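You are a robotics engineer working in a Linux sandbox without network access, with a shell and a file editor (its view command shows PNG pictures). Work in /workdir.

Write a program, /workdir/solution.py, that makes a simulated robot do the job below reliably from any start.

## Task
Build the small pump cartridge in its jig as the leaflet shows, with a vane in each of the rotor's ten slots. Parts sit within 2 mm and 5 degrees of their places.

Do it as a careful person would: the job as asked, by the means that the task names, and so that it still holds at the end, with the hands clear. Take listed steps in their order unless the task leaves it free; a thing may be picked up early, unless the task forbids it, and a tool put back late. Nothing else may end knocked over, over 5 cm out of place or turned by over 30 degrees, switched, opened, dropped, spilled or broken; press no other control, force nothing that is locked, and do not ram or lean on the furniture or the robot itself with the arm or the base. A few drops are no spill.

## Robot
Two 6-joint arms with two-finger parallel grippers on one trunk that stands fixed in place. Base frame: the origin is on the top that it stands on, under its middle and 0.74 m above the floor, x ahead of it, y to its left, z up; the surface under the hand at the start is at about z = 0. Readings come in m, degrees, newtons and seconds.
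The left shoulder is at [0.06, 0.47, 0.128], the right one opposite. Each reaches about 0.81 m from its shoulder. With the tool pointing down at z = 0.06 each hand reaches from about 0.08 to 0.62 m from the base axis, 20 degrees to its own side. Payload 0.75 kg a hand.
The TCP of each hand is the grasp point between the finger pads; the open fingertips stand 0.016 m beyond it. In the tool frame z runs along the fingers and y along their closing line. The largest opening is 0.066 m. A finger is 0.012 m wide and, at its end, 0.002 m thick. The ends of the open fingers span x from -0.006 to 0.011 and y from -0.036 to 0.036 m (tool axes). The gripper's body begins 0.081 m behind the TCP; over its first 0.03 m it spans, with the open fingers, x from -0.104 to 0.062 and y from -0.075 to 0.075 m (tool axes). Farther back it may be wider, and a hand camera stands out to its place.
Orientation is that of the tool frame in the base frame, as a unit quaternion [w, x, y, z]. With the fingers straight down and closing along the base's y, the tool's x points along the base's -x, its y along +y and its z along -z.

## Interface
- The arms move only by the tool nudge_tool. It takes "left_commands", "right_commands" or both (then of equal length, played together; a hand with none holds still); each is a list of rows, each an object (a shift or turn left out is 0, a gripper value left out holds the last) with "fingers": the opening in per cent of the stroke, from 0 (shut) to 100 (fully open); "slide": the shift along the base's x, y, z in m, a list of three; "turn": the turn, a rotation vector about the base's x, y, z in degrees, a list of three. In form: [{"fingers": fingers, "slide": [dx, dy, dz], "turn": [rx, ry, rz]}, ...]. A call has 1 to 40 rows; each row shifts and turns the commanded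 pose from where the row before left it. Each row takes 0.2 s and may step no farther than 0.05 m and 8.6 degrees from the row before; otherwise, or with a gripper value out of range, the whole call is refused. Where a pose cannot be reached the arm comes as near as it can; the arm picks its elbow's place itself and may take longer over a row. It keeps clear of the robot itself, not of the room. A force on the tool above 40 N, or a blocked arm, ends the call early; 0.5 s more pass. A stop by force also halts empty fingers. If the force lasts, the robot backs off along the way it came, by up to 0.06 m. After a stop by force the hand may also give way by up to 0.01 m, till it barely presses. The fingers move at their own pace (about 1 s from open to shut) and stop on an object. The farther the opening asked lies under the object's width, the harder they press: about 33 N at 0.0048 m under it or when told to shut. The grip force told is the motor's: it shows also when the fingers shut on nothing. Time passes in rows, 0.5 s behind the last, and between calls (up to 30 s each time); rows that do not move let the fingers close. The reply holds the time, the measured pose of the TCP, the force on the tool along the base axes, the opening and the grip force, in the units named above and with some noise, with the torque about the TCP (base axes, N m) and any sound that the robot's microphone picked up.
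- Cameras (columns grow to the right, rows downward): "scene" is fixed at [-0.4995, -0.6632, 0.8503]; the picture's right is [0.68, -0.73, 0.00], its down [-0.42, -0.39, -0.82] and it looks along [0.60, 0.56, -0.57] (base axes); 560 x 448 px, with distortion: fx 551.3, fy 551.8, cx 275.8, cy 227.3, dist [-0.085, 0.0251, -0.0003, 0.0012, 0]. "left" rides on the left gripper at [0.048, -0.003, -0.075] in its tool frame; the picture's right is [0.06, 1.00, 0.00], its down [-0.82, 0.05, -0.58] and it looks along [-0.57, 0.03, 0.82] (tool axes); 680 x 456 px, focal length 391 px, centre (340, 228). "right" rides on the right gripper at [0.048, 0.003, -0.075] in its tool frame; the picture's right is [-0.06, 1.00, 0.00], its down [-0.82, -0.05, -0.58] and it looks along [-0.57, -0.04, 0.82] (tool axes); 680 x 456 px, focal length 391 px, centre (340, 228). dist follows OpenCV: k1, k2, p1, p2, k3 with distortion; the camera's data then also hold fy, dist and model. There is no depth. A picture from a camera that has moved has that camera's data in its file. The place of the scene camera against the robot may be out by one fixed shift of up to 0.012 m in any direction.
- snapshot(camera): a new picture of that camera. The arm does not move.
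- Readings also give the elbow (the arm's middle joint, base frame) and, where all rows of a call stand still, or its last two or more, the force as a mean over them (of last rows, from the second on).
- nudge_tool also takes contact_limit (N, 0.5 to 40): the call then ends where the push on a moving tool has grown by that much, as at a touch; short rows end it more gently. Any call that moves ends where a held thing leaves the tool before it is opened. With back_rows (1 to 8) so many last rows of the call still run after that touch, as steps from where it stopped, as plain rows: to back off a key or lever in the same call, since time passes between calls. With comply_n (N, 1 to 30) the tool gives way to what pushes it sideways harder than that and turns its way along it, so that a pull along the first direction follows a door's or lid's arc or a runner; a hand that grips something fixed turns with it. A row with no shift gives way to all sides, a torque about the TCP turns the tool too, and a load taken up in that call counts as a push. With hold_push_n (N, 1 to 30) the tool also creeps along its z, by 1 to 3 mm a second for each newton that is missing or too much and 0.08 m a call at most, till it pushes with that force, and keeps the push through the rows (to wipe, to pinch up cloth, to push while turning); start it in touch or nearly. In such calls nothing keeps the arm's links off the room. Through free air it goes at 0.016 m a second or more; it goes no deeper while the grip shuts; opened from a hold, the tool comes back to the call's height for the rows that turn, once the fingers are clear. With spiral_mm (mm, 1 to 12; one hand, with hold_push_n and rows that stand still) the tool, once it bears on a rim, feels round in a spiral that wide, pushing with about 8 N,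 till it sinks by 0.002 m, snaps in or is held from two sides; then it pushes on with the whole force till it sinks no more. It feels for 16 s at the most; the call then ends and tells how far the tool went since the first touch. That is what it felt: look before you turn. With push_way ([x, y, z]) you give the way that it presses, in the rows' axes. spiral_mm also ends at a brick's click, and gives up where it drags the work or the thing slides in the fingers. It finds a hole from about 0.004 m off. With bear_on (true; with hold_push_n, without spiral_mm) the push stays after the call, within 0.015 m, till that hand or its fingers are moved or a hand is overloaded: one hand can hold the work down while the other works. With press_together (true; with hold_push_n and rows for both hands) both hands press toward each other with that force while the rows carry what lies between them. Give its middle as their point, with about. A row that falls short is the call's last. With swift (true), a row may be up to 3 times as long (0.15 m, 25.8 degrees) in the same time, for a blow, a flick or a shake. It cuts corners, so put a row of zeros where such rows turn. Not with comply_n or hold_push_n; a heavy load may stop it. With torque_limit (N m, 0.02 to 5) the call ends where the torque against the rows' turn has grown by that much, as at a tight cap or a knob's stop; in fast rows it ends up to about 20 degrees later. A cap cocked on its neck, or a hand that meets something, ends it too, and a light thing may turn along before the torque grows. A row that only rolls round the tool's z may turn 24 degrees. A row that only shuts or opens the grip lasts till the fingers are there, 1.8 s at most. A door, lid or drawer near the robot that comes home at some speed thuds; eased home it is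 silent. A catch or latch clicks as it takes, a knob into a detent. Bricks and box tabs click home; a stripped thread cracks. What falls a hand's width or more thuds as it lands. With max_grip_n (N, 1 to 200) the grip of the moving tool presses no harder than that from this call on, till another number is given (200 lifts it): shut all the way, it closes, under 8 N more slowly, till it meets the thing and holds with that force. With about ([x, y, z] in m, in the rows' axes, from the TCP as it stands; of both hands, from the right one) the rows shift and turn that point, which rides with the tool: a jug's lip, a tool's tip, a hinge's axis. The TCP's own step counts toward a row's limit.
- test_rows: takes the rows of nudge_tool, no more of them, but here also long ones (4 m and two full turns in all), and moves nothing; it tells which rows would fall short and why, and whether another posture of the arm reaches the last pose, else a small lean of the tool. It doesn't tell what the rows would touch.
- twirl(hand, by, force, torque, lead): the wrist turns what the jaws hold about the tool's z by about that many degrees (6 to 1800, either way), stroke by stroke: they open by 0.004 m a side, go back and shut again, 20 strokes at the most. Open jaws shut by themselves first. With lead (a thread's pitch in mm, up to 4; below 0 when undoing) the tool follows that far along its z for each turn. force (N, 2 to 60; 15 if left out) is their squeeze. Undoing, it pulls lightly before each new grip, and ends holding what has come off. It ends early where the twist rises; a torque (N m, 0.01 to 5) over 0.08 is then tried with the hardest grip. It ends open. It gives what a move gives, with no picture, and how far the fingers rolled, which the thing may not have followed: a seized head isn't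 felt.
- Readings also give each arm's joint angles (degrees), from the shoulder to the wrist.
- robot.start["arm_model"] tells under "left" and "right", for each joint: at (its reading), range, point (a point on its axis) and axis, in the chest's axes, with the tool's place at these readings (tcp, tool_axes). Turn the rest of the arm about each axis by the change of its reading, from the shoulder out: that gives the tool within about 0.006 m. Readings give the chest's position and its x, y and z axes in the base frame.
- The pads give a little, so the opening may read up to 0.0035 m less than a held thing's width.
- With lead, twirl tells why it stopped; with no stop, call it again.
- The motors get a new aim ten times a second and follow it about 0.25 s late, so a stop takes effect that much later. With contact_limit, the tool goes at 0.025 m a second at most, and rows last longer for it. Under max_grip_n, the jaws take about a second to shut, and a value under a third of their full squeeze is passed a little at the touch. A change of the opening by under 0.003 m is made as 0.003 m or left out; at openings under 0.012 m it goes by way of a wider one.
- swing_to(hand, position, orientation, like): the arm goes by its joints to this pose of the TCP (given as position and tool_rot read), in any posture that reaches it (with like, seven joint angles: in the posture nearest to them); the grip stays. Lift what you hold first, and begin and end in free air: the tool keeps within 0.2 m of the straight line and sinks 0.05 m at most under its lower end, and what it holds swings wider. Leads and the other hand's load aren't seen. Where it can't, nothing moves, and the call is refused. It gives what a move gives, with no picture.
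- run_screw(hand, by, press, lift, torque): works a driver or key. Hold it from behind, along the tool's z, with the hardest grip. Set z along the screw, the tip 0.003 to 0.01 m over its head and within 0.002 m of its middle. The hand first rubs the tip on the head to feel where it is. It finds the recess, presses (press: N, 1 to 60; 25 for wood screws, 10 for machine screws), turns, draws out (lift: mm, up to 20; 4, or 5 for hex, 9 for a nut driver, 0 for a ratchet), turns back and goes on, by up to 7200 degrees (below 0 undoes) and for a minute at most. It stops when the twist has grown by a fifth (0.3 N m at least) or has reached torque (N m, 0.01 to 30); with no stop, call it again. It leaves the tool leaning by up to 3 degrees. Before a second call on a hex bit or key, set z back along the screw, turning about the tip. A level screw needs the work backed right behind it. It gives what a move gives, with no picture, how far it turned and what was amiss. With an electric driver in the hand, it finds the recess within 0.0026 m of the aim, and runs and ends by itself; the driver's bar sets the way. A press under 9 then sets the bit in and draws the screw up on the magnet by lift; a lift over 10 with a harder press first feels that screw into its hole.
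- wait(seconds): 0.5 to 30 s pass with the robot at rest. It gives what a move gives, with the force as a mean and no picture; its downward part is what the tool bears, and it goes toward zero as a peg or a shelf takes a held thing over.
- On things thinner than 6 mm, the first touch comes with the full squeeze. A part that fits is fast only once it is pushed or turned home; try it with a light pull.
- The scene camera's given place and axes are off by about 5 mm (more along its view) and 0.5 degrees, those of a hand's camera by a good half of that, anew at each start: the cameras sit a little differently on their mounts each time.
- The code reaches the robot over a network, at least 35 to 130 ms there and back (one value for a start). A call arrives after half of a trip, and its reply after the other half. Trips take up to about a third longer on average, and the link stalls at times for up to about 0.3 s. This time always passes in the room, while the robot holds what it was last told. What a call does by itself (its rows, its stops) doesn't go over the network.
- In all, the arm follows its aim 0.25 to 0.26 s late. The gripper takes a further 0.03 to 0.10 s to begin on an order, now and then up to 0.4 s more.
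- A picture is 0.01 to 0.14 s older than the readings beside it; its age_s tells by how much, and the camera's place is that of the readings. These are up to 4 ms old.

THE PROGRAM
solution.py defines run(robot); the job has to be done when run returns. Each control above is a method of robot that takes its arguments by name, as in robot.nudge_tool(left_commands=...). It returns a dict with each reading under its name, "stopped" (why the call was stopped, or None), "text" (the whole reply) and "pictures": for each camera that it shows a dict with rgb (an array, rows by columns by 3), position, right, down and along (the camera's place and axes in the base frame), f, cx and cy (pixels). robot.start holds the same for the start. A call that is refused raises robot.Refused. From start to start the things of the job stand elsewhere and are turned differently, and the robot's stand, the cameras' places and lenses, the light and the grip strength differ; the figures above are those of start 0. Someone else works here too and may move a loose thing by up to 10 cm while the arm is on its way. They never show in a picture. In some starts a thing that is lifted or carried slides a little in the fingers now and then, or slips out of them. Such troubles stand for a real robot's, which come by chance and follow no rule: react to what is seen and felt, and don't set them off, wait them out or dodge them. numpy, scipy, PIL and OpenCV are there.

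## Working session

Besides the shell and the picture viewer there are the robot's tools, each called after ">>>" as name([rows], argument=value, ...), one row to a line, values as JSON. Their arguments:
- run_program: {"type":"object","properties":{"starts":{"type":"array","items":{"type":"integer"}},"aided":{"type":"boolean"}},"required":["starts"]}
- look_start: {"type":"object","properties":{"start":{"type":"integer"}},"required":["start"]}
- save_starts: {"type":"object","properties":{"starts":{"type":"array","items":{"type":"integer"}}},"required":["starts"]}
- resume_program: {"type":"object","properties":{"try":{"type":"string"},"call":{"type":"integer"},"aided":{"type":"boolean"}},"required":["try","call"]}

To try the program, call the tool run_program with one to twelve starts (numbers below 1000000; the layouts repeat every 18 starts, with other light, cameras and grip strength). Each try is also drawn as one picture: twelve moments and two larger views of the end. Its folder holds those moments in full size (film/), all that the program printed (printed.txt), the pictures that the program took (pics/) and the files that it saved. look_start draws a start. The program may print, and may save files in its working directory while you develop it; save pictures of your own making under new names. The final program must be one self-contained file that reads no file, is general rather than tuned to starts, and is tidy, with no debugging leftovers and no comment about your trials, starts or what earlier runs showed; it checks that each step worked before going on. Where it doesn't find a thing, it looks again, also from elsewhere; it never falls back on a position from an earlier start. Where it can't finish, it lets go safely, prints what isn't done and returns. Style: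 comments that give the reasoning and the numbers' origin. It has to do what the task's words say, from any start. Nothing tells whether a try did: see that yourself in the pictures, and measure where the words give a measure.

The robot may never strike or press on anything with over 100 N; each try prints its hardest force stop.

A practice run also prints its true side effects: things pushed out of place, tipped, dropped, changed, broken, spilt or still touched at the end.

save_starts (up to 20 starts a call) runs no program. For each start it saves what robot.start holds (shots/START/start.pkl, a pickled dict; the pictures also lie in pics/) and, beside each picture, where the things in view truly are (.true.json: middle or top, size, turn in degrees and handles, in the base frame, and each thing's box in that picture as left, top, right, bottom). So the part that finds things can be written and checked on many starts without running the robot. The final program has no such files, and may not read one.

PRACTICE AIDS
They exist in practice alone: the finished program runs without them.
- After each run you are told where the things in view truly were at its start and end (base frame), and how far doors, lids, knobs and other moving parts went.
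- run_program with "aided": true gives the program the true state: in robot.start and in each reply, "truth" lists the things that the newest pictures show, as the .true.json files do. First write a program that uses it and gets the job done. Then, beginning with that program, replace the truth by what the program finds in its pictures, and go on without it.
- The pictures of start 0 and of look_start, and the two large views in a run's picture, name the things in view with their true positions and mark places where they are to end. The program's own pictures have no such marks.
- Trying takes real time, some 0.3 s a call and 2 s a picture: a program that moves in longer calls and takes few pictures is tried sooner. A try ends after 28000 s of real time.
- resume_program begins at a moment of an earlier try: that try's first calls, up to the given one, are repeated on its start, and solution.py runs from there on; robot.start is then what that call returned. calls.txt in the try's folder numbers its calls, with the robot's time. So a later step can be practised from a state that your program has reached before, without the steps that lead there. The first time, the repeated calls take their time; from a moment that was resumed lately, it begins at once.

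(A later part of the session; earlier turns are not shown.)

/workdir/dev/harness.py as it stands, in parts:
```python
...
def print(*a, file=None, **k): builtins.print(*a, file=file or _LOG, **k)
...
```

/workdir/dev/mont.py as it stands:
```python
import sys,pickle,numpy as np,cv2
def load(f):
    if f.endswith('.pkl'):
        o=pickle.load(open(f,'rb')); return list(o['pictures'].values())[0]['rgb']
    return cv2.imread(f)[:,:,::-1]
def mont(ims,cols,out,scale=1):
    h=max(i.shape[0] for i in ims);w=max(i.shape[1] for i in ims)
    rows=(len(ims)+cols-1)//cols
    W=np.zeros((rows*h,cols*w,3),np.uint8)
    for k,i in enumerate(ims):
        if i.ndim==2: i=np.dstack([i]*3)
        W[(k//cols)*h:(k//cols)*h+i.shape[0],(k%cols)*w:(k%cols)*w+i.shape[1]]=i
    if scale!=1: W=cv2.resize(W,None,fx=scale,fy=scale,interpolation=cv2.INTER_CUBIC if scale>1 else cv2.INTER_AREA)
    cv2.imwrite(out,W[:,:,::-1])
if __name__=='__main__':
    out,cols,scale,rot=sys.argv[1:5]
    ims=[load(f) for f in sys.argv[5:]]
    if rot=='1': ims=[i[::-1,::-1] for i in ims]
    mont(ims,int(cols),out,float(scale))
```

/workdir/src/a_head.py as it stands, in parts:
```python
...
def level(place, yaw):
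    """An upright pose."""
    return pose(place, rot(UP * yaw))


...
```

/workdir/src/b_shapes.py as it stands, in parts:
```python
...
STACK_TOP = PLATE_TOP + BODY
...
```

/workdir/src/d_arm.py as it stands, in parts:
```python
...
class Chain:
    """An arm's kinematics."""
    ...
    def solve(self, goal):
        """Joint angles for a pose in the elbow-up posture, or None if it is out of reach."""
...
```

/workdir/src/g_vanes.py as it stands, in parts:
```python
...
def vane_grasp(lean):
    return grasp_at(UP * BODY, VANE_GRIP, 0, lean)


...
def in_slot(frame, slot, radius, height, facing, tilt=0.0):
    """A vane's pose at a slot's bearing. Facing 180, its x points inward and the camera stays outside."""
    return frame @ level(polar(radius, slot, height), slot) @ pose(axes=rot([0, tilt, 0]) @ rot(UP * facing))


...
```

```bash
cd /workdir/dev; cat t31.py | head -50; cat t27.py | head -40; cat show.py | head -60; cat vs.py | head -40
```

```text
"""radius of each vane right after release and one view later"""
from t29 import *
rows=[]
for d in sorted(sum((glob.glob('/workdir/runs/%s'%r) for r in sys.argv[1:]),[])):
    run=d.split('/')[-1];L=open(d+'/log.txt').read().split('\n')
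    AF=pickle.load(open(d+'/fits.pkl','rb'))
    cur=None;n=None;out=[];prev=None;T=[]
    for l in L:
        if l.startswith('VANE'): cur=float(re.search(r'slot=(?:np.float64\()?(-?[\d.]+)',l)[1]);turn=float(re.search(r'turn=(?:np.float64\()?(-?[\d.]+)',l)[1]);lean=int(re.search(r'lean=(-?\d+)',l)[1]);T=[]
        if l.startswith('turned'): T.append([float(x) for x in re.findall(r'-?\d+\.?\d*',l)])
        m=re.match(r' v(\d+) fit rotor',l)
        if m: n=int(m[1])
        if l.startswith('   slot') and cur is not None and len(T)>1:
            v=view(run,n);R=max([f for f in AF if f[0]==n and f[1]=='rotor'],key=lambda f:f[3])[2]
            r=radius(v,R,cur);out.append(r or np.nan);rows.append([r or np.nan,turn,lean,*T[0],*T[1]]);cur=None
    print(run[-3:],' '.join('%.1f'%x for x in out))
A=np.array(rows);A=A[~np.isnan(A[:,0])]
print(len(A),'mean %.2f sd %.2f'%(A[:,0].mean(),A[:,0].std()),'>27.5: %d >28: %d'%((A[:,0]>27.5).sum(),(A[:,0]>28).sum()))
np.set_printoptions(linewidth=200,suppress=True,precision=1)
print(A[A[:,0]>27.3])
import re,glob,sys,numpy as np
def w(a,p=36): return (a+p/2)%p-p/2
rows=[]
for d in sorted(sum((glob.glob('/workdir/runs/%03d_start*'%int(r)) for r in sys.argv[1:]),[])):
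    L=open(d+'/log.txt').read().split('\n');cur=None;jig=0;out=[];rot=None;best=0;vn=None
    for l in L:
        m=re.match(r' v(\d+) (fit|find) (jig|rotor) \(\S+ \S+ \S+ y(\S+) t\S+\) sc (\S+)',l)
        if m:
            if m[3]=='jig': jig=float(m[4])
            else:
                if m[1]!=vn: best=0;vn=m[1]
                if float(m[5])>best: best=float(m[5]);rot=float(m[4])-jig
        if l.startswith('VANE'): cur=dict(turn=float(re.search(r'turn=(?:np.float64\()?(-?[\d.]+)',l)[1]))
        if cur is not None:
            if l.startswith('  entry'): cur['before']=rot
            if l.startswith('   slot') and 'before' in cur:
                out.append((cur['turn'],w(rot-cur['before']-cur['turn'])));cur=None
    print(d[-12:],' '.join('%d:%.1f'%o for o in out),'final %.1f'%w(rot-18));rows+=out
r=np.array(rows)
for name,m in (('zero',abs(r[:,0])<1),('small',(abs(r[:,0])>=1)&(abs(r[:,0])<25)),('big',abs(r[:,0])>=25)):
    e=r[m,1]*np.where(r[m,0]<0,-1,1)
    if m.any(): print(name,m.sum(),'mean %.2f sd %.2f'%(e.mean(),e.std()),np.round(np.percentile(abs(e),[50,90,99]),1))
"""show.py cols scale [box] run:n,n,n run:n ... (n with r suffix: raw)"""
from lib import *
cols=int(sys.argv[1]);sc=float(sys.argv[2]);ims=[];box=(0,0,680,456)
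for a in sys.argv[3:]:
    if ':' not in a: box=tuple(map(int,a.split(',')));continue
    run,ns=a.split(':')
    for n in ns.split(','):
        raw=n.endswith('r');n=int(n.rstrip('r'));v=view(run,n);F=[] if raw else fits(run,n)
        im=overlay(v,[f[3] if len(f)>3 else f[:2] for f in F],sc,box);cv2.putText(im,str(n),(4,16),0,.55,(255,0,255),2);ims.append(im)
mont(ims,cols,'/workdir/pics/m1.png')
import sys,re,numpy as np
def nums(l): return [float(x) for x in re.findall(r'-?\d+\.?\d*(?:e-?\d+)?',l)]
for run in sys.argv[1:]:
    L=open(f'/workdir/runs/{run}/log.txt').read().split('\nVANE')[1:]
    for b in L:
        ls=b.split('\n');o=ls[0][:26]
        ac=None;n=0
        for l in ls:
            if l.startswith('STATE'): break
            if l.startswith('held'): h=nums(l);o+=' held x%.1f z%.1f p%.1f'%(h[1],h[3],h[5])
            if l.startswith('slot'): ac=np.array(nums(l)[-2:]);al=np.array([ac[1],-ac[0]]);n=0
            if l.startswith('  entry'): e=np.array(nums(l)[:2]);o+=' | entry t%.1f r%.1f'%(e@ac,e@al)
            if l.startswith('  feel'):
                f=nums(l);n+=1;e=np.array(f[2:4])
                if n==1 or f[4]<-3.5: o+=' f%d t%.1f r%.1f z%.1f'%(n,e@ac,e@al,f[4])
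        print(o)
```

```bash
cd /workdir/runs/051_start187; python3 - <<'EOF'
import pickle,numpy as np
np.set_printoptions(precision=1,suppress=True,linewidth=200)
for n in (34,35,37,38,40,41,43,44,46,47,49):
    v=pickle.load(open('v%03d.pkl'%n,'rb'));print(n,v['t'],v['angles'],v['tool'][:3,3])
st=pickle.load(open('/workdir/shots/7/start.pkl','rb'))
print(st['arm_model']['left']['range'])
EOF
grep -n 't29[0-9]\.\|t30[0-9]\.\|t31[0-9]\.\|t32[0-9]\.\|t33[0-9]\.' moves.txt | cut -c1-170 | head -70
```

```text
34 283.0 [ 47.5  -6.6 122.7  19.7  45.7 -49.8] [256.3 179.4 116.2]
35 303.9 [ 63.  -10.5 126.5 -11.8  39.6  20.2] [240.5 175.8 118.4]
37 342.7 [ 43.5  -6.2 124.1  28.7  45.1 -65.2] [260.9 179.5 115.2]
38 362.9 [ 63.5 -12.4 130.4 -15.6  33.5  24. ] [241.2 177.3 115.5]
40 404.3 [ 39.8  -7.1 126.6  37.6  44.8 -76.7] [261.6 182.7 117.9]
41 424.3 [ 64.3 -15.2 135.5 -22.1  25.6  30.6] [240.2 178.9 115.4]
43 464.4 [ 39.2  -7.9 127.6  39.3  44.1 -78.1] [261.4 184.1 119.4]
44 485.9 [ 64.7 -15.  136.2 -24.1  24.8  32.9] [240.2 179.  112.8]
46 524.6 [ 36.2  -7.7 130.5  49.9  43.9 -88.3] [260.9 182.9 119. ]
47 545.8 [ 64.7 -17.2 141.  -36.7  18.   45.5] [243.9 184.  112.7]
49 585.0 [ 54.8  -5.8 119.5   4.2  49.1 -15.8] [250.7 177.7 118.7]
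[[-175.0, 175.0], [-104.0, 70.0], [0.0, 0.0], [2.0, 178.0], [-175.0, 175.0], [-105.0, 126.0], [-175.0, 175.0]]
137:137 t291.3 l (257.4 179.1 90.2) F[ 0. -1.  4.] w1.6 g32 sent 5 [ 0.   0.  -6.9  0.   0.   0. ]  
138:138 t292.5 l (256.8 179.4 88.2) F[ 1. -2.  4.] w1.6 g32 sent 2 [ 0.   0.  -2.9  0.   0.   0. ]  
139:139 t295.9 l (243.0 176.1 88.9) F[-0. -3.  1.] w1.9 g32 sent 13 [-17.7  -7.1   8.   -2.9  -1.9  37.3]  
140:140 t297.6 l (241.8 175.2 88.7) F[-4.  7.  0.] w1.9 g33 sent 5 [-2.3 -6.9  0.6 -0.5 -0.1 -1.8]  
141:141 t299.0 l (241.6 174.9 88.7) F[ 3. -8. -1.] w1.9 g32 sent 3 [-2.5  4.4  0.   0.   0.   0. ]  
142:142 t300.2 l (240.9 176.0 86.9) F[ 3. -3. -3.] w13.9 g0 sent 0  op14.0 
143:143 t301.0 l (240.9 176.0 86.9) F[ 1. -3. -2.] w13.9 g0 sent 0   
144:144 t303.1 l (240.4 176.0 118.1) F[-0.  0. -6.] w13.9 g0 sent 7 [ 1.7 -2.7 36.5 -0.6 -0.5 -0.2]  
145:145 t303.9 l (240.5 175.8 118.4) F[ 0. -0. -5.] w13.9 g0 sent 0   
146:146 t313.5 l (158.6 88.0 89.8) F[ 1. -1.  4.] w16.9 g0 sent 39 [ -84.6  -83.   -49.9   20.3   30.3 -145.9] op16.0 
147:147 t315.3 l (155.1 92.1 81.1) F[  5. -10.  -2.] w16.9 g0 sent 5 [-2.9  3.4  0.5 -2.3 -2.5  0. ]  
148:148 t316.1 l (155.0 92.2 81.2) F[  5. -11.  -1.] w16.9 g0 sent 0   
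149:149 t319.3 l (134.8 101.2 64.0) F[  3. -11.  -2.] w16.9 g0 sent 11 [-20.4   7.3 -17.2  -0.6  -0.4   2.5]  
150:150 t320.6 l (136.5 99.7 59.9) F[ 2. -2.  2.] w16.9 g0 sent 3 [  3.1   0.9 -13.3   0.5   0.7  -0.3]  
151:151 t321.8 l (135.9 101.0 57.8) F[ 1. -3.  2.] w16.9 g0 sent 2 [-0.5  0.6 -2.5  0.3  0.2  0.1]  
152:152 t323.6 l (136.4 100.5 46.8) F[ 1. -2.  3.] w16.9 g0 sent 5 [ -1.   -0.1 -11.1   0.3  -0.3  -0.7]  
153:153 t324.8 l (135.3 101.0 43.2) F[-2.  5.  0.] w16.9 g0 sent 2 [ 0.4 -3.9 -0.1 -0.4  0.2  0.2]  
154:154 t326.0 l (135.0 99.5 42.3) F[-3.  4.  2.] w16.9 g0 sent 2 [ 1.9 -1.3 -0.2 -0.4 -0.2  0.2]  
155:155 t327.1 l (136.5 101.2 40.5) F[  4. -10.  -2.] w16.9 g0 sent 2 [ 0.9  3.9  3.8  0.1 -0.6  0.6]  
156:156 t328.3 l (136.8 101.6 40.4) F[ 1. -7. -1.] w1.6 g32 sent 0  op0.0 
157:157 t329.1 l (136.8 101.7 40.4) F[ 3. -7.  0.] w1.6 g32 sent 0   
158:158 t331.7 l (138.6 101.3 83.7) F[ 0. -0. -5.] w1.6 g32 sent 9 [ 1.6 -2.3 47.9 -0.1 -0.3  0. ]  
159:159 t338.1 l (263.5 176.3 138.3) F[ 1. -1.  4.] w1.6 g32 sent 28 [128.9  84.5  48.8  -9.7  -0.6 106.2]  
```

```bash
cd /workdir/dev; cat lib.py | head -40; cat > t34.py <<'EOF'
from lib import *
st=pickle.load(open('/workdir/shots/7/start.pkl','rb'))
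ch=Chain(st['arm_model']['left'],np.array(st['chest position'])*1000)
np.set_printoptions(precision=1,suppress=True,linewidth=200)
for jig,name in (((257,150.5,-1),'187'),((220,150,0),'183')):
  J=level(jig,0)
  for lean,there,turn in ((-22,89,37),(-28,83,43),(-34,82,44),(-41,82,44)):
    o=[]
    for a,r,t in ((there,27.7,0),(there+turn,25.6,2)):
        T=in_slot(J,a,r,STACK_TOP-19,180,t)@vane_grasp(lean);o.append(ch.solve(T))
    print(name,lean,*o)
EOF
python3 t34.py; cd ../runs; for r in 051_start183 049_start169 048_start166; do python3 - $r <<'EOF'
import pickle,numpy as np,sys,re
np.set_printoptions(precision=1,suppress=True,linewidth=200)
d=sys.argv[1];L=open(d+'/log.txt').read().split('\n');n=0;k=0
for l in L:
    m=re.match(r' v(\d+) ',l)
    if m: n=int(m[1])
    if l.startswith('   slot') and k:
        v=pickle.load(open(d+'/v%03d.pkl'%n,'rb'));print(d,v['side'],n,v['angles'],v['tool'][:3,3]);k=0
    if l.startswith('turned'): k=1
EOF
done
```

```text
"""offline helpers: loads the src files into one namespace"""
import sys,glob,pickle,time; sys.path.insert(0,'/workdir/dev')
for _f in sorted(glob.glob('/workdir/src/[a-y]_*.py')): exec(compile(open(_f).read(),_f,'exec'))
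from mont import mont
np.set_printoptions(linewidth=200,suppress=True,precision=2)
def rd(r,h):
    w,x,y,z=r[h+'_tool_rot'];return pose(np.array(r[h+'_position'])*1000,Rotation.from_quat([x,y,z,w]).as_matrix())
def nominal(h):
    s=1 if h=='left' else -1
    al=unit(np.array([-.5738,.0345*s,.8183]));ri=np.array([.06*s,.9982,0]);ri=unit(ri-al*(ri@al))
    return pose([47.6,-2.9*s,-75.7],np.array([ri,np.cross(al,ri),al]).T)
def overlay(v,items,s=2,box=None,rot180=True):
    L=[it if isinstance(it,np.ndarray) else (v.outline(it[0],it[1],it[2] if len(it)>2 else ())[1]) for it in items]
    uv=np.vstack(L+[np.zeros((0,2))])
    if box is None and len(uv): lo=np.maximum(uv.min(0)-12,0).astype(int);hi=np.minimum(uv.max(0)+12,[679,455]).astype(int)
    else: box=box or (0,0,680,456);lo,hi=np.array(box[:2]),np.array(box[2:])
    im=cv2.resize(v.rgb[lo[1]:hi[1],lo[0]:hi[0]].astype(np.uint8),None,fx=s,fy=s,interpolation=cv2.INTER_CUBIC).copy()
    for k,u_ in enumerate(L):
        for u in u_: cv2.circle(im,tuple(np.round(((u-lo+.5)*s-.5)*16).astype(int)),10 if s<3 else 14,[(255,0,0),(0,255,0),(255,255,0),(255,0,255),(0,255,255)][k%5],-1,cv2.LINE_AA,4)
    return im[::-1,::-1].copy() if rot180 else im
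SH={s.name:s for s in(JIG,ROTOR,RING,COVER,BLOCK,VANE)}
def view(run,n):
    d=pickle.load(open(f'/workdir/runs/{run}/v{n:03d}.pkl','rb'))
    v=View(dict(rgb=cv2.imdecode(d['jpg'],1),f=d['f'],cx=340,cy=228),d['tool'],d['mount'],d['opening']);v.d=d;return v
def fits(run,n): return [(SH.get(f[1]),*f[2:]) for f in pickle.load(open(f'/workdir/runs/{run}/fits.pkl','rb')) if f[0]==n]
def PT(T): return '(%.1f %.1f %.1f)' % tuple(T[:3, 3])
def P(T): return '(%.1f %.1f %.1f y%.1f t%.1f)' % (*T[:3, 3], yaw_of(T), tilt_of(T))
187 -22 [ 47.4  -3.9 125.8  21.8  44.  -57.6] [ 60.1  -8.4 131.4  -4.5  33.3   9.4]
187 -28 [ 42.8  -3.7 127.6  33.2  43.9 -76. ] [ 60.6 -10.9 136.2  -7.8  25.1  12.8]
187 -34 [ 39.4  -3.8 130.3  44.   43.4 -88.8] [ 61.2 -12.7 140.8 -14.7  16.7  19.9]
187 -41 [  35.6   -3.5  133.7   56.7   44.  -102.9] [ 61.9 -14.  146.  -45.2   7.5  50.7]
183 -22 [ 53.2  -8.2 130.3  20.   42.  -50.9] [ 67.5 -11.5 134.3  -9.7  34.2  20.5]
183 -28 [ 48.4  -8.3 132.5  32.3  41.2 -70.5] [ 68.7 -13.9 138.9 -16.3  26.8  27.4]
183 -34 [ 44.8  -8.8 135.5  43.9  40.1 -84.4] [ 70.  -15.8 143.4 -28.6  19.8  40.1]
183 -41 [  40.9   -8.7  139.2   58.1   40.4 -100.2] [ 71.6 -17.  148.5 -60.   13.8  72.3]
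051_start183 left 39 [ 65.8 -15.  130.6  -6.   42.   14. ] [208.5 173.3 121.8]
051_start183 left 42 [ 66.8 -14.8 130.   -7.9  42.7  16.2] [207.8 171.1 124.2]
051_start183 left 45 [ 65.8 -14.4 130.1  -6.   42.3  14.7] [209.  171.6 121.3]
051_start183 left 49 [ 65.9 -14.9 129.8  -6.5  42.6  14.7] [209.9 171.2 125.6]
051_start183 left 52 [ 66.1 -15.1 130.1  -6.8  42.4  15.7] [209.1 171.7 125.5]
051_start183 left 55 [ 68.1 -20.6 139.8 -17.5  26.9  26.6] [206.9 173.9 124.5]
051_start183 left 58 [ 67.8 -20.7 141.1 -18.4  25.1  27.4] [206.8 175.6 120.5]
051_start183 left 61 [ 68.  -20.2 140.5 -18.3  26.3  27.2] [207.3 176.1 118.9]
051_start183 left 64 [ 67.4 -20.6 141.2 -16.8  25.5  25. ] [207.  178.1 117.8]
051_start183 left 70 [ 63.9 -19.1 135.9  -1.4  33.    3.7] [207.8 174.2 126. ]
049_start169 right 36 [ 58.3  44.   55.3  43.3  61.6 -74.5] [284.  122.4 111.3]
049_start169 right 39 [ 58.5  45.8  51.6  41.3  63.6 -71.9] [286.5 125.6 110.6]
049_start169 right 42 [ 58.8  45.2  52.8  41.7  62.8 -72.6] [282.2 125.9 110.5]
049_start169 right 46 [ 67.2  39.8  53.9  10.1  61.  -29.8] [272.4 116.9 121.2]
049_start169 right 50 [ 58.5  45.4  51.8  40.9  63.6 -72.2] [286.4 124.6 112.3]
049_start169 right 53 [ 58.2  45.5  52.6  42.3  62.9 -74.5] [287.4 125.  109.3]
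049_start169 right 56 [ 58.3  44.2  54.5  42.5  61.9 -75.4] [285.7 122.9 112.6]
049_start169 right 59 [ 58.4  44.5  54.1  42.7  62.3 -75.2] [283.7 123.3 111.6]
049_start169 right 63 [ 67.4  39.4  55.1  10.3  60.2 -30. ] [269.4 116.7 119.6]
049_start169 right 69 [ 64.3  36.4  65.2  24.1  48.6 -43.8] [275.  117.8 111.7]
048_start166 right 42 [ 53.2  25.1  81.4  29.6  67.3 -85.3] [281.2 -20.1 116.6]
048_start166 right 45 [ 53.4  26.1  79.8  29.5  69.  -85.2] [279.5 -17.6 117.3]
048_start166 right 48 [ 53.1  25.2  81.2  29.5  67.4 -84.8] [282.4 -19.9 117.6]
048_start166 right 51 [ 53.1  25.5  80.2  29.3  68.3 -85.1] [283.  -19.2 119.8]
048_start166 right 54 [ 53.1  25.4  80.3  29.3  68.5 -85.1] [281.6 -19.4 119.8]
048_start166 right 57 [ 53.2  25.9  79.6  29.8  68.9 -85.2] [280.8 -17.  119.9]
048_start166 right 60 [ 53.3  26.3  79.   29.6  69.5 -85.4] [280.3 -16.4 119. ]
048_start166 right 63 [ 52.8  25.7  80.   30.   68.9 -85.5] [282.4 -19.  120.3]
048_start166 right 66 [ 53.2  26.2  79.3  29.9  68.9 -84.7] [281.3 -15.6 119.1]
048_start166 right 70 [ 53.1  26.2  79.4  30.   69.4 -85.4] [280.6 -17.4 119.1]
```

```bash
cd /workdir/runs; python3 - <<'EOF'
import pickle,glob,numpy as np,re
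np.set_printoptions(precision=1,suppress=True,linewidth=200)
for d in sorted(glob.glob('051_*')+glob.glob('049_*')+glob.glob('048_*')):
    try: s=pickle.load(open(d+'/vaned.pkl','rb'))
    except Exception: s=pickle.load(open(d+'/ringed.pkl','rb'))
    L=open(d+'/log.txt').read()
    side=re.findall(r'STATION (\w+)',L)[0]
    T=np.array([[float(x) for x in re.findall(r'-?\d+\.?\d*',b.split('\nturned')[1].split('\n')[0])][:6] for b in L.split('\nVANE')[1:] if '\nturned' in b])
    a=[a for a,n in zip(s['arms'],('left','right')) if n==side][0]
    print(d,side[0],a['offsets'],'turned med',np.median(T,0),'max|y|',abs(T[:,1]).max())
EOF
```

```text
048_start156 r [-0.   0.1 -0.1 -0.   0.6  1.2] turned med [-0.7  1.5 -1.3  1.1 -0.4  0.1] max|y| 3.45
048_start157 r [-0.   0.2  0.1 -0.6  0.6  1.1] turned med [-0.   0.4  0.2  1.3 -0.7  0.1] max|y| 1.77
048_start158 r [ 0.   0.1  0.1 -2.2  0.5 -1.4] turned med [-1.3  5.  -2.7  2.4  0.8 -0.1] max|y| 7.78
048_start159 r [-0.1 -0.1  0.  -3.1  0.6  0.8] turned med [-0.9  2.2 -0.3  2.4  0.6 -0.1] max|y| 4.14
048_start160 r [-0.   0.7 -0.7  0.7  3.4 -6.2] turned med [ 0.5  1.3  1.8  1.4 -3.1  0.3] max|y| 5.47
048_start161 r [ 0.   0.3 -0.5 -2.5  1.3 -1.8] turned med [-1.   2.8 -1.   2.5 -0.   0. ] max|y| 4.69
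048_start162 r [-0.   0.2 -0.  -2.   0.3 -1.5] turned med [-0.7  1.9 -0.3  2.1  0.2 -0.1] max|y| 4.6
048_start163 r [-0.   0.5  0.6  2.5 -0.4 -3.2] turned med [ 1.9 -0.2  0.5  0.  -1.8 -0.1] max|y| 1.7
048_start164 l [-0.  -0.  -0.1 -0.3 -1.7  1.3] turned med [ 0.7  0.6  3.  -0.2 -0.7 -0.1] max|y| 1.74
048_start165 l [ 0.  -0.2  0.2 -0.1 -1.7  0.9] turned med [-0.3 -0.2  3.2 -0.6 -0.4 -0.2] max|y| 2.02
048_start166 r [-0.1 -0.2 -0.1  0.6  1.7  1.4] turned med [ 0.3  0.5  0.7  0.8 -1.5  0.1] max|y| 1.6
048_start167 r [-0.  -0.1  0.1 -0.6  1.7 -1.3] turned med [-0.8  3.9 -1.3  1.8 -0.6  0.4] max|y| 7.15
049_start168 r [-0.1  0.  -0.3 -1.6  0.5  1.3] turned med [-0.9  1.  -0.7  1.4  0.2 -0. ] max|y| 3.57
049_start169 r [-0.   0.2 -0.1  0.4 -0.2  3.1] turned med [ 0.6  1.3 -0.4  0.7 -0.3 -0.1] max|y| 1.49
049_start170 r [-0.  -0.1  0.5  2.3  2.5  1.8] turned med [ 1.1 -0.4  1.1  1.  -3.   0.2] max|y| 0.9
049_start171 r [ 0.  -0.3  0.1  2.9 -1.3 -2.1] turned med [ 0.9 -0.3  9.  -0.7 -2.  -0.6] max|y| 5.44
049_start172 r [ 0.   0.2 -1.   2.3 -2.5 -2.8] turned med [ 0.5 -0.3 -2.3 -1.5  1.  -0.1] max|y| 0.67
049_start173 l [-0.   0.3  0.1 -5.2  1.9 -1.6] turned med [ 1.3  2.7  0.7  4.2 -1.9 -0.7] max|y| 6.05
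049_start174 r [ 0.  -0.3  0.4  0.3  0.5  1.1] turned med [-0.2  1.3 -0.6  1.  -0.7  0.3] max|y| 6.26
049_start175 r [-0.   0.  -0.4 -0.8  0.9  0.5] turned med [-1.   1.6 -0.5  1.5 -0.5  0.1] max|y| 3.34
049_start176 r [ 0.   0.1 -0.2 -1.4  0.4 -1.4] turned med [-1.4  1.9 -0.4  1.6  0.3 -0.1] max|y| 2.61
049_start177 r [-0.   0.4 -0.2 -3.3  0.5  0.3] turned med [-1.7  2.1 -1.1  2.6  0.8 -0.1] max|y| 3.51
049_start178 r [ 0.1  0.2 -0.   0.7  3.1 -5.8] turned med [ 1.4  1.8  3.   1.8 -3.3  0.3] max|y| 2.8
049_start179 r [ 0.   0.1 -0.5 -2.5  1.3 -2.1] turned med [-1.6  3.1 -1.1  2.3  0.4  0.1] max|y| 3.74
051_start180 r [-0.1  0.3 -0.6 -2.2  0.7 -1.1] turned med [-1.4  2.3 -1.   1.9  0.4 -0.2] max|y| 4.05
051_start181 r [ 0.   0.4 -0.7  2.3  0.8 -3.2] turned med [ 0.   0.5  0.4  0.  -1.5 -0.2] max|y| 1.11
051_start182 l [-0.  -0.3  0.5 -0.4 -2.   0.8] turned med [-0.1  1.2  1.4  0.1 -0.6 -0.1] max|y| 2.38
051_start183 l [ 0.  -0.1  0.1 -0.1 -1.7  0.9] turned med [ 0.2 -0.5  3.6 -0.5 -0.9 -0.5] max|y| 1.01
051_start184 r [ 0.1 -0.  -0.2  0.6  1.5  1.6] turned med [-0.2  0.7  0.5  1.  -1.5  0.2] max|y| 1.39
051_start185 r [ 0.   0.3  0.3 -0.8  1.3 -1.2] turned med [-1.6  2.2 -0.8  2.1 -0.3  0.2] max|y| 3.28
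051_start186 r [-0.   0.1 -0.2 -1.7  0.2  1.4] turned med [-0.9  1.7 -0.5  1.5  0.5 -0.3] max|y| 2.47
051_start187 l [-0.  -0.3  0.3  0.3  3.6 -4.9] turned med [-1.4  7.6 -0.2  4.4  1.9  1.1] max|y| 14.12
051_start188 r [-0.1 -0.1  0.7  2.2  2.2  1.8] turned med [ 0.9 -0.1  1.3  1.2 -2.9  0.1] max|y| 1.02
051_start189 r [-0.  -0.1 -0.3  1.6 -0.3 -0.3] turned med [ 0.4  1.4  6.7  0.2 -1.3 -0.1] max|y| 1.97
051_start190 r [ 0.1 -0.1 -0.5  2.2 -2.7 -2.9] turned med [ 0.6  0.1 -2.  -1.5  0.9 -0.3] max|y| 1.07
051_start191 l [ 0.1  0.3 -0.  -5.1  2.1 -1.8] turned med [ 1.3  2.4  0.3  3.7 -1.9 -0.6] max|y| 5.32
```

```bash
cd /workdir/dev; python3 show.py 3 0.75 051_start187:63r,64r,65r,66r,74r,75r,76r,77r,78r; grep -n 'v1[0-9][0-9] find block\|STRAY' ../runs/051_start187/log.txt | tail -20 | cut -c1-120
```

```text
663:STRAY? (380.3 57.3 -0.3 y33.6 t0.0) 0.42928402929358367
779: v101 find block (126.4 40.1 -2.3 y-25.5 t0.3) sc 0.60 n238
827: v106 find block (126.4 39.9 -2.8 y-25.5 t0.3) sc 0.70 n307
828: v107 find block (126.7 40.2 -2.3 y-25.5 t0.4) sc 0.68 n291
859: v108 find block (125.8 40.4 -1.9 y-25.2 t0.5) sc 0.67 n313
887:STRAY? (314.2 103.8 15.8 y90.4 t0.0) 0.523590239953257
889:STRAY? (348.8 88.9 1.8 y72.1 t0.0) 0.4616734191780919
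933:STRAY? (324.9 -182.9 1.8 y90.0 t0.0) 0.4502724858522443
947:STRAY? (115.3 -402.6 1.8 y46.2 t0.0) 0.46829104487969303
970:STRAY? (126.8 161.5 -1.7 y177.8 t0.0) 0.4517001400894979
981:STRAY? (303.1 203.7 12.3 y91.5 t0.0) 0.48943321056114814
1004:STRAY? (226.0 210.8 12.3 y25.3 t0.0) 0.5779014361019335
1006:STRAY? (229.7 175.9 64.3 y5.6 t0.0) 0.48115736037766044
1015:STRAY? (328.1 86.2 -1.7 y160.2 t0.0) 0.5475920195956994
1026:STRAY? (497.5 163.5 -1.7 y105.0 t0.0) 0.5664627821694345
1032:STRAY? (507.2 286.2 -1.7 y163.8 t0.0) 0.4411757954706979
1041:STRAY? (466.3 358.5 -1.7 y27.7 t0.0) 0.4201602877970417
1068:STRAY? (290.0 213.3 12.3 y92.4 t0.0) 0.5141616508145466
```

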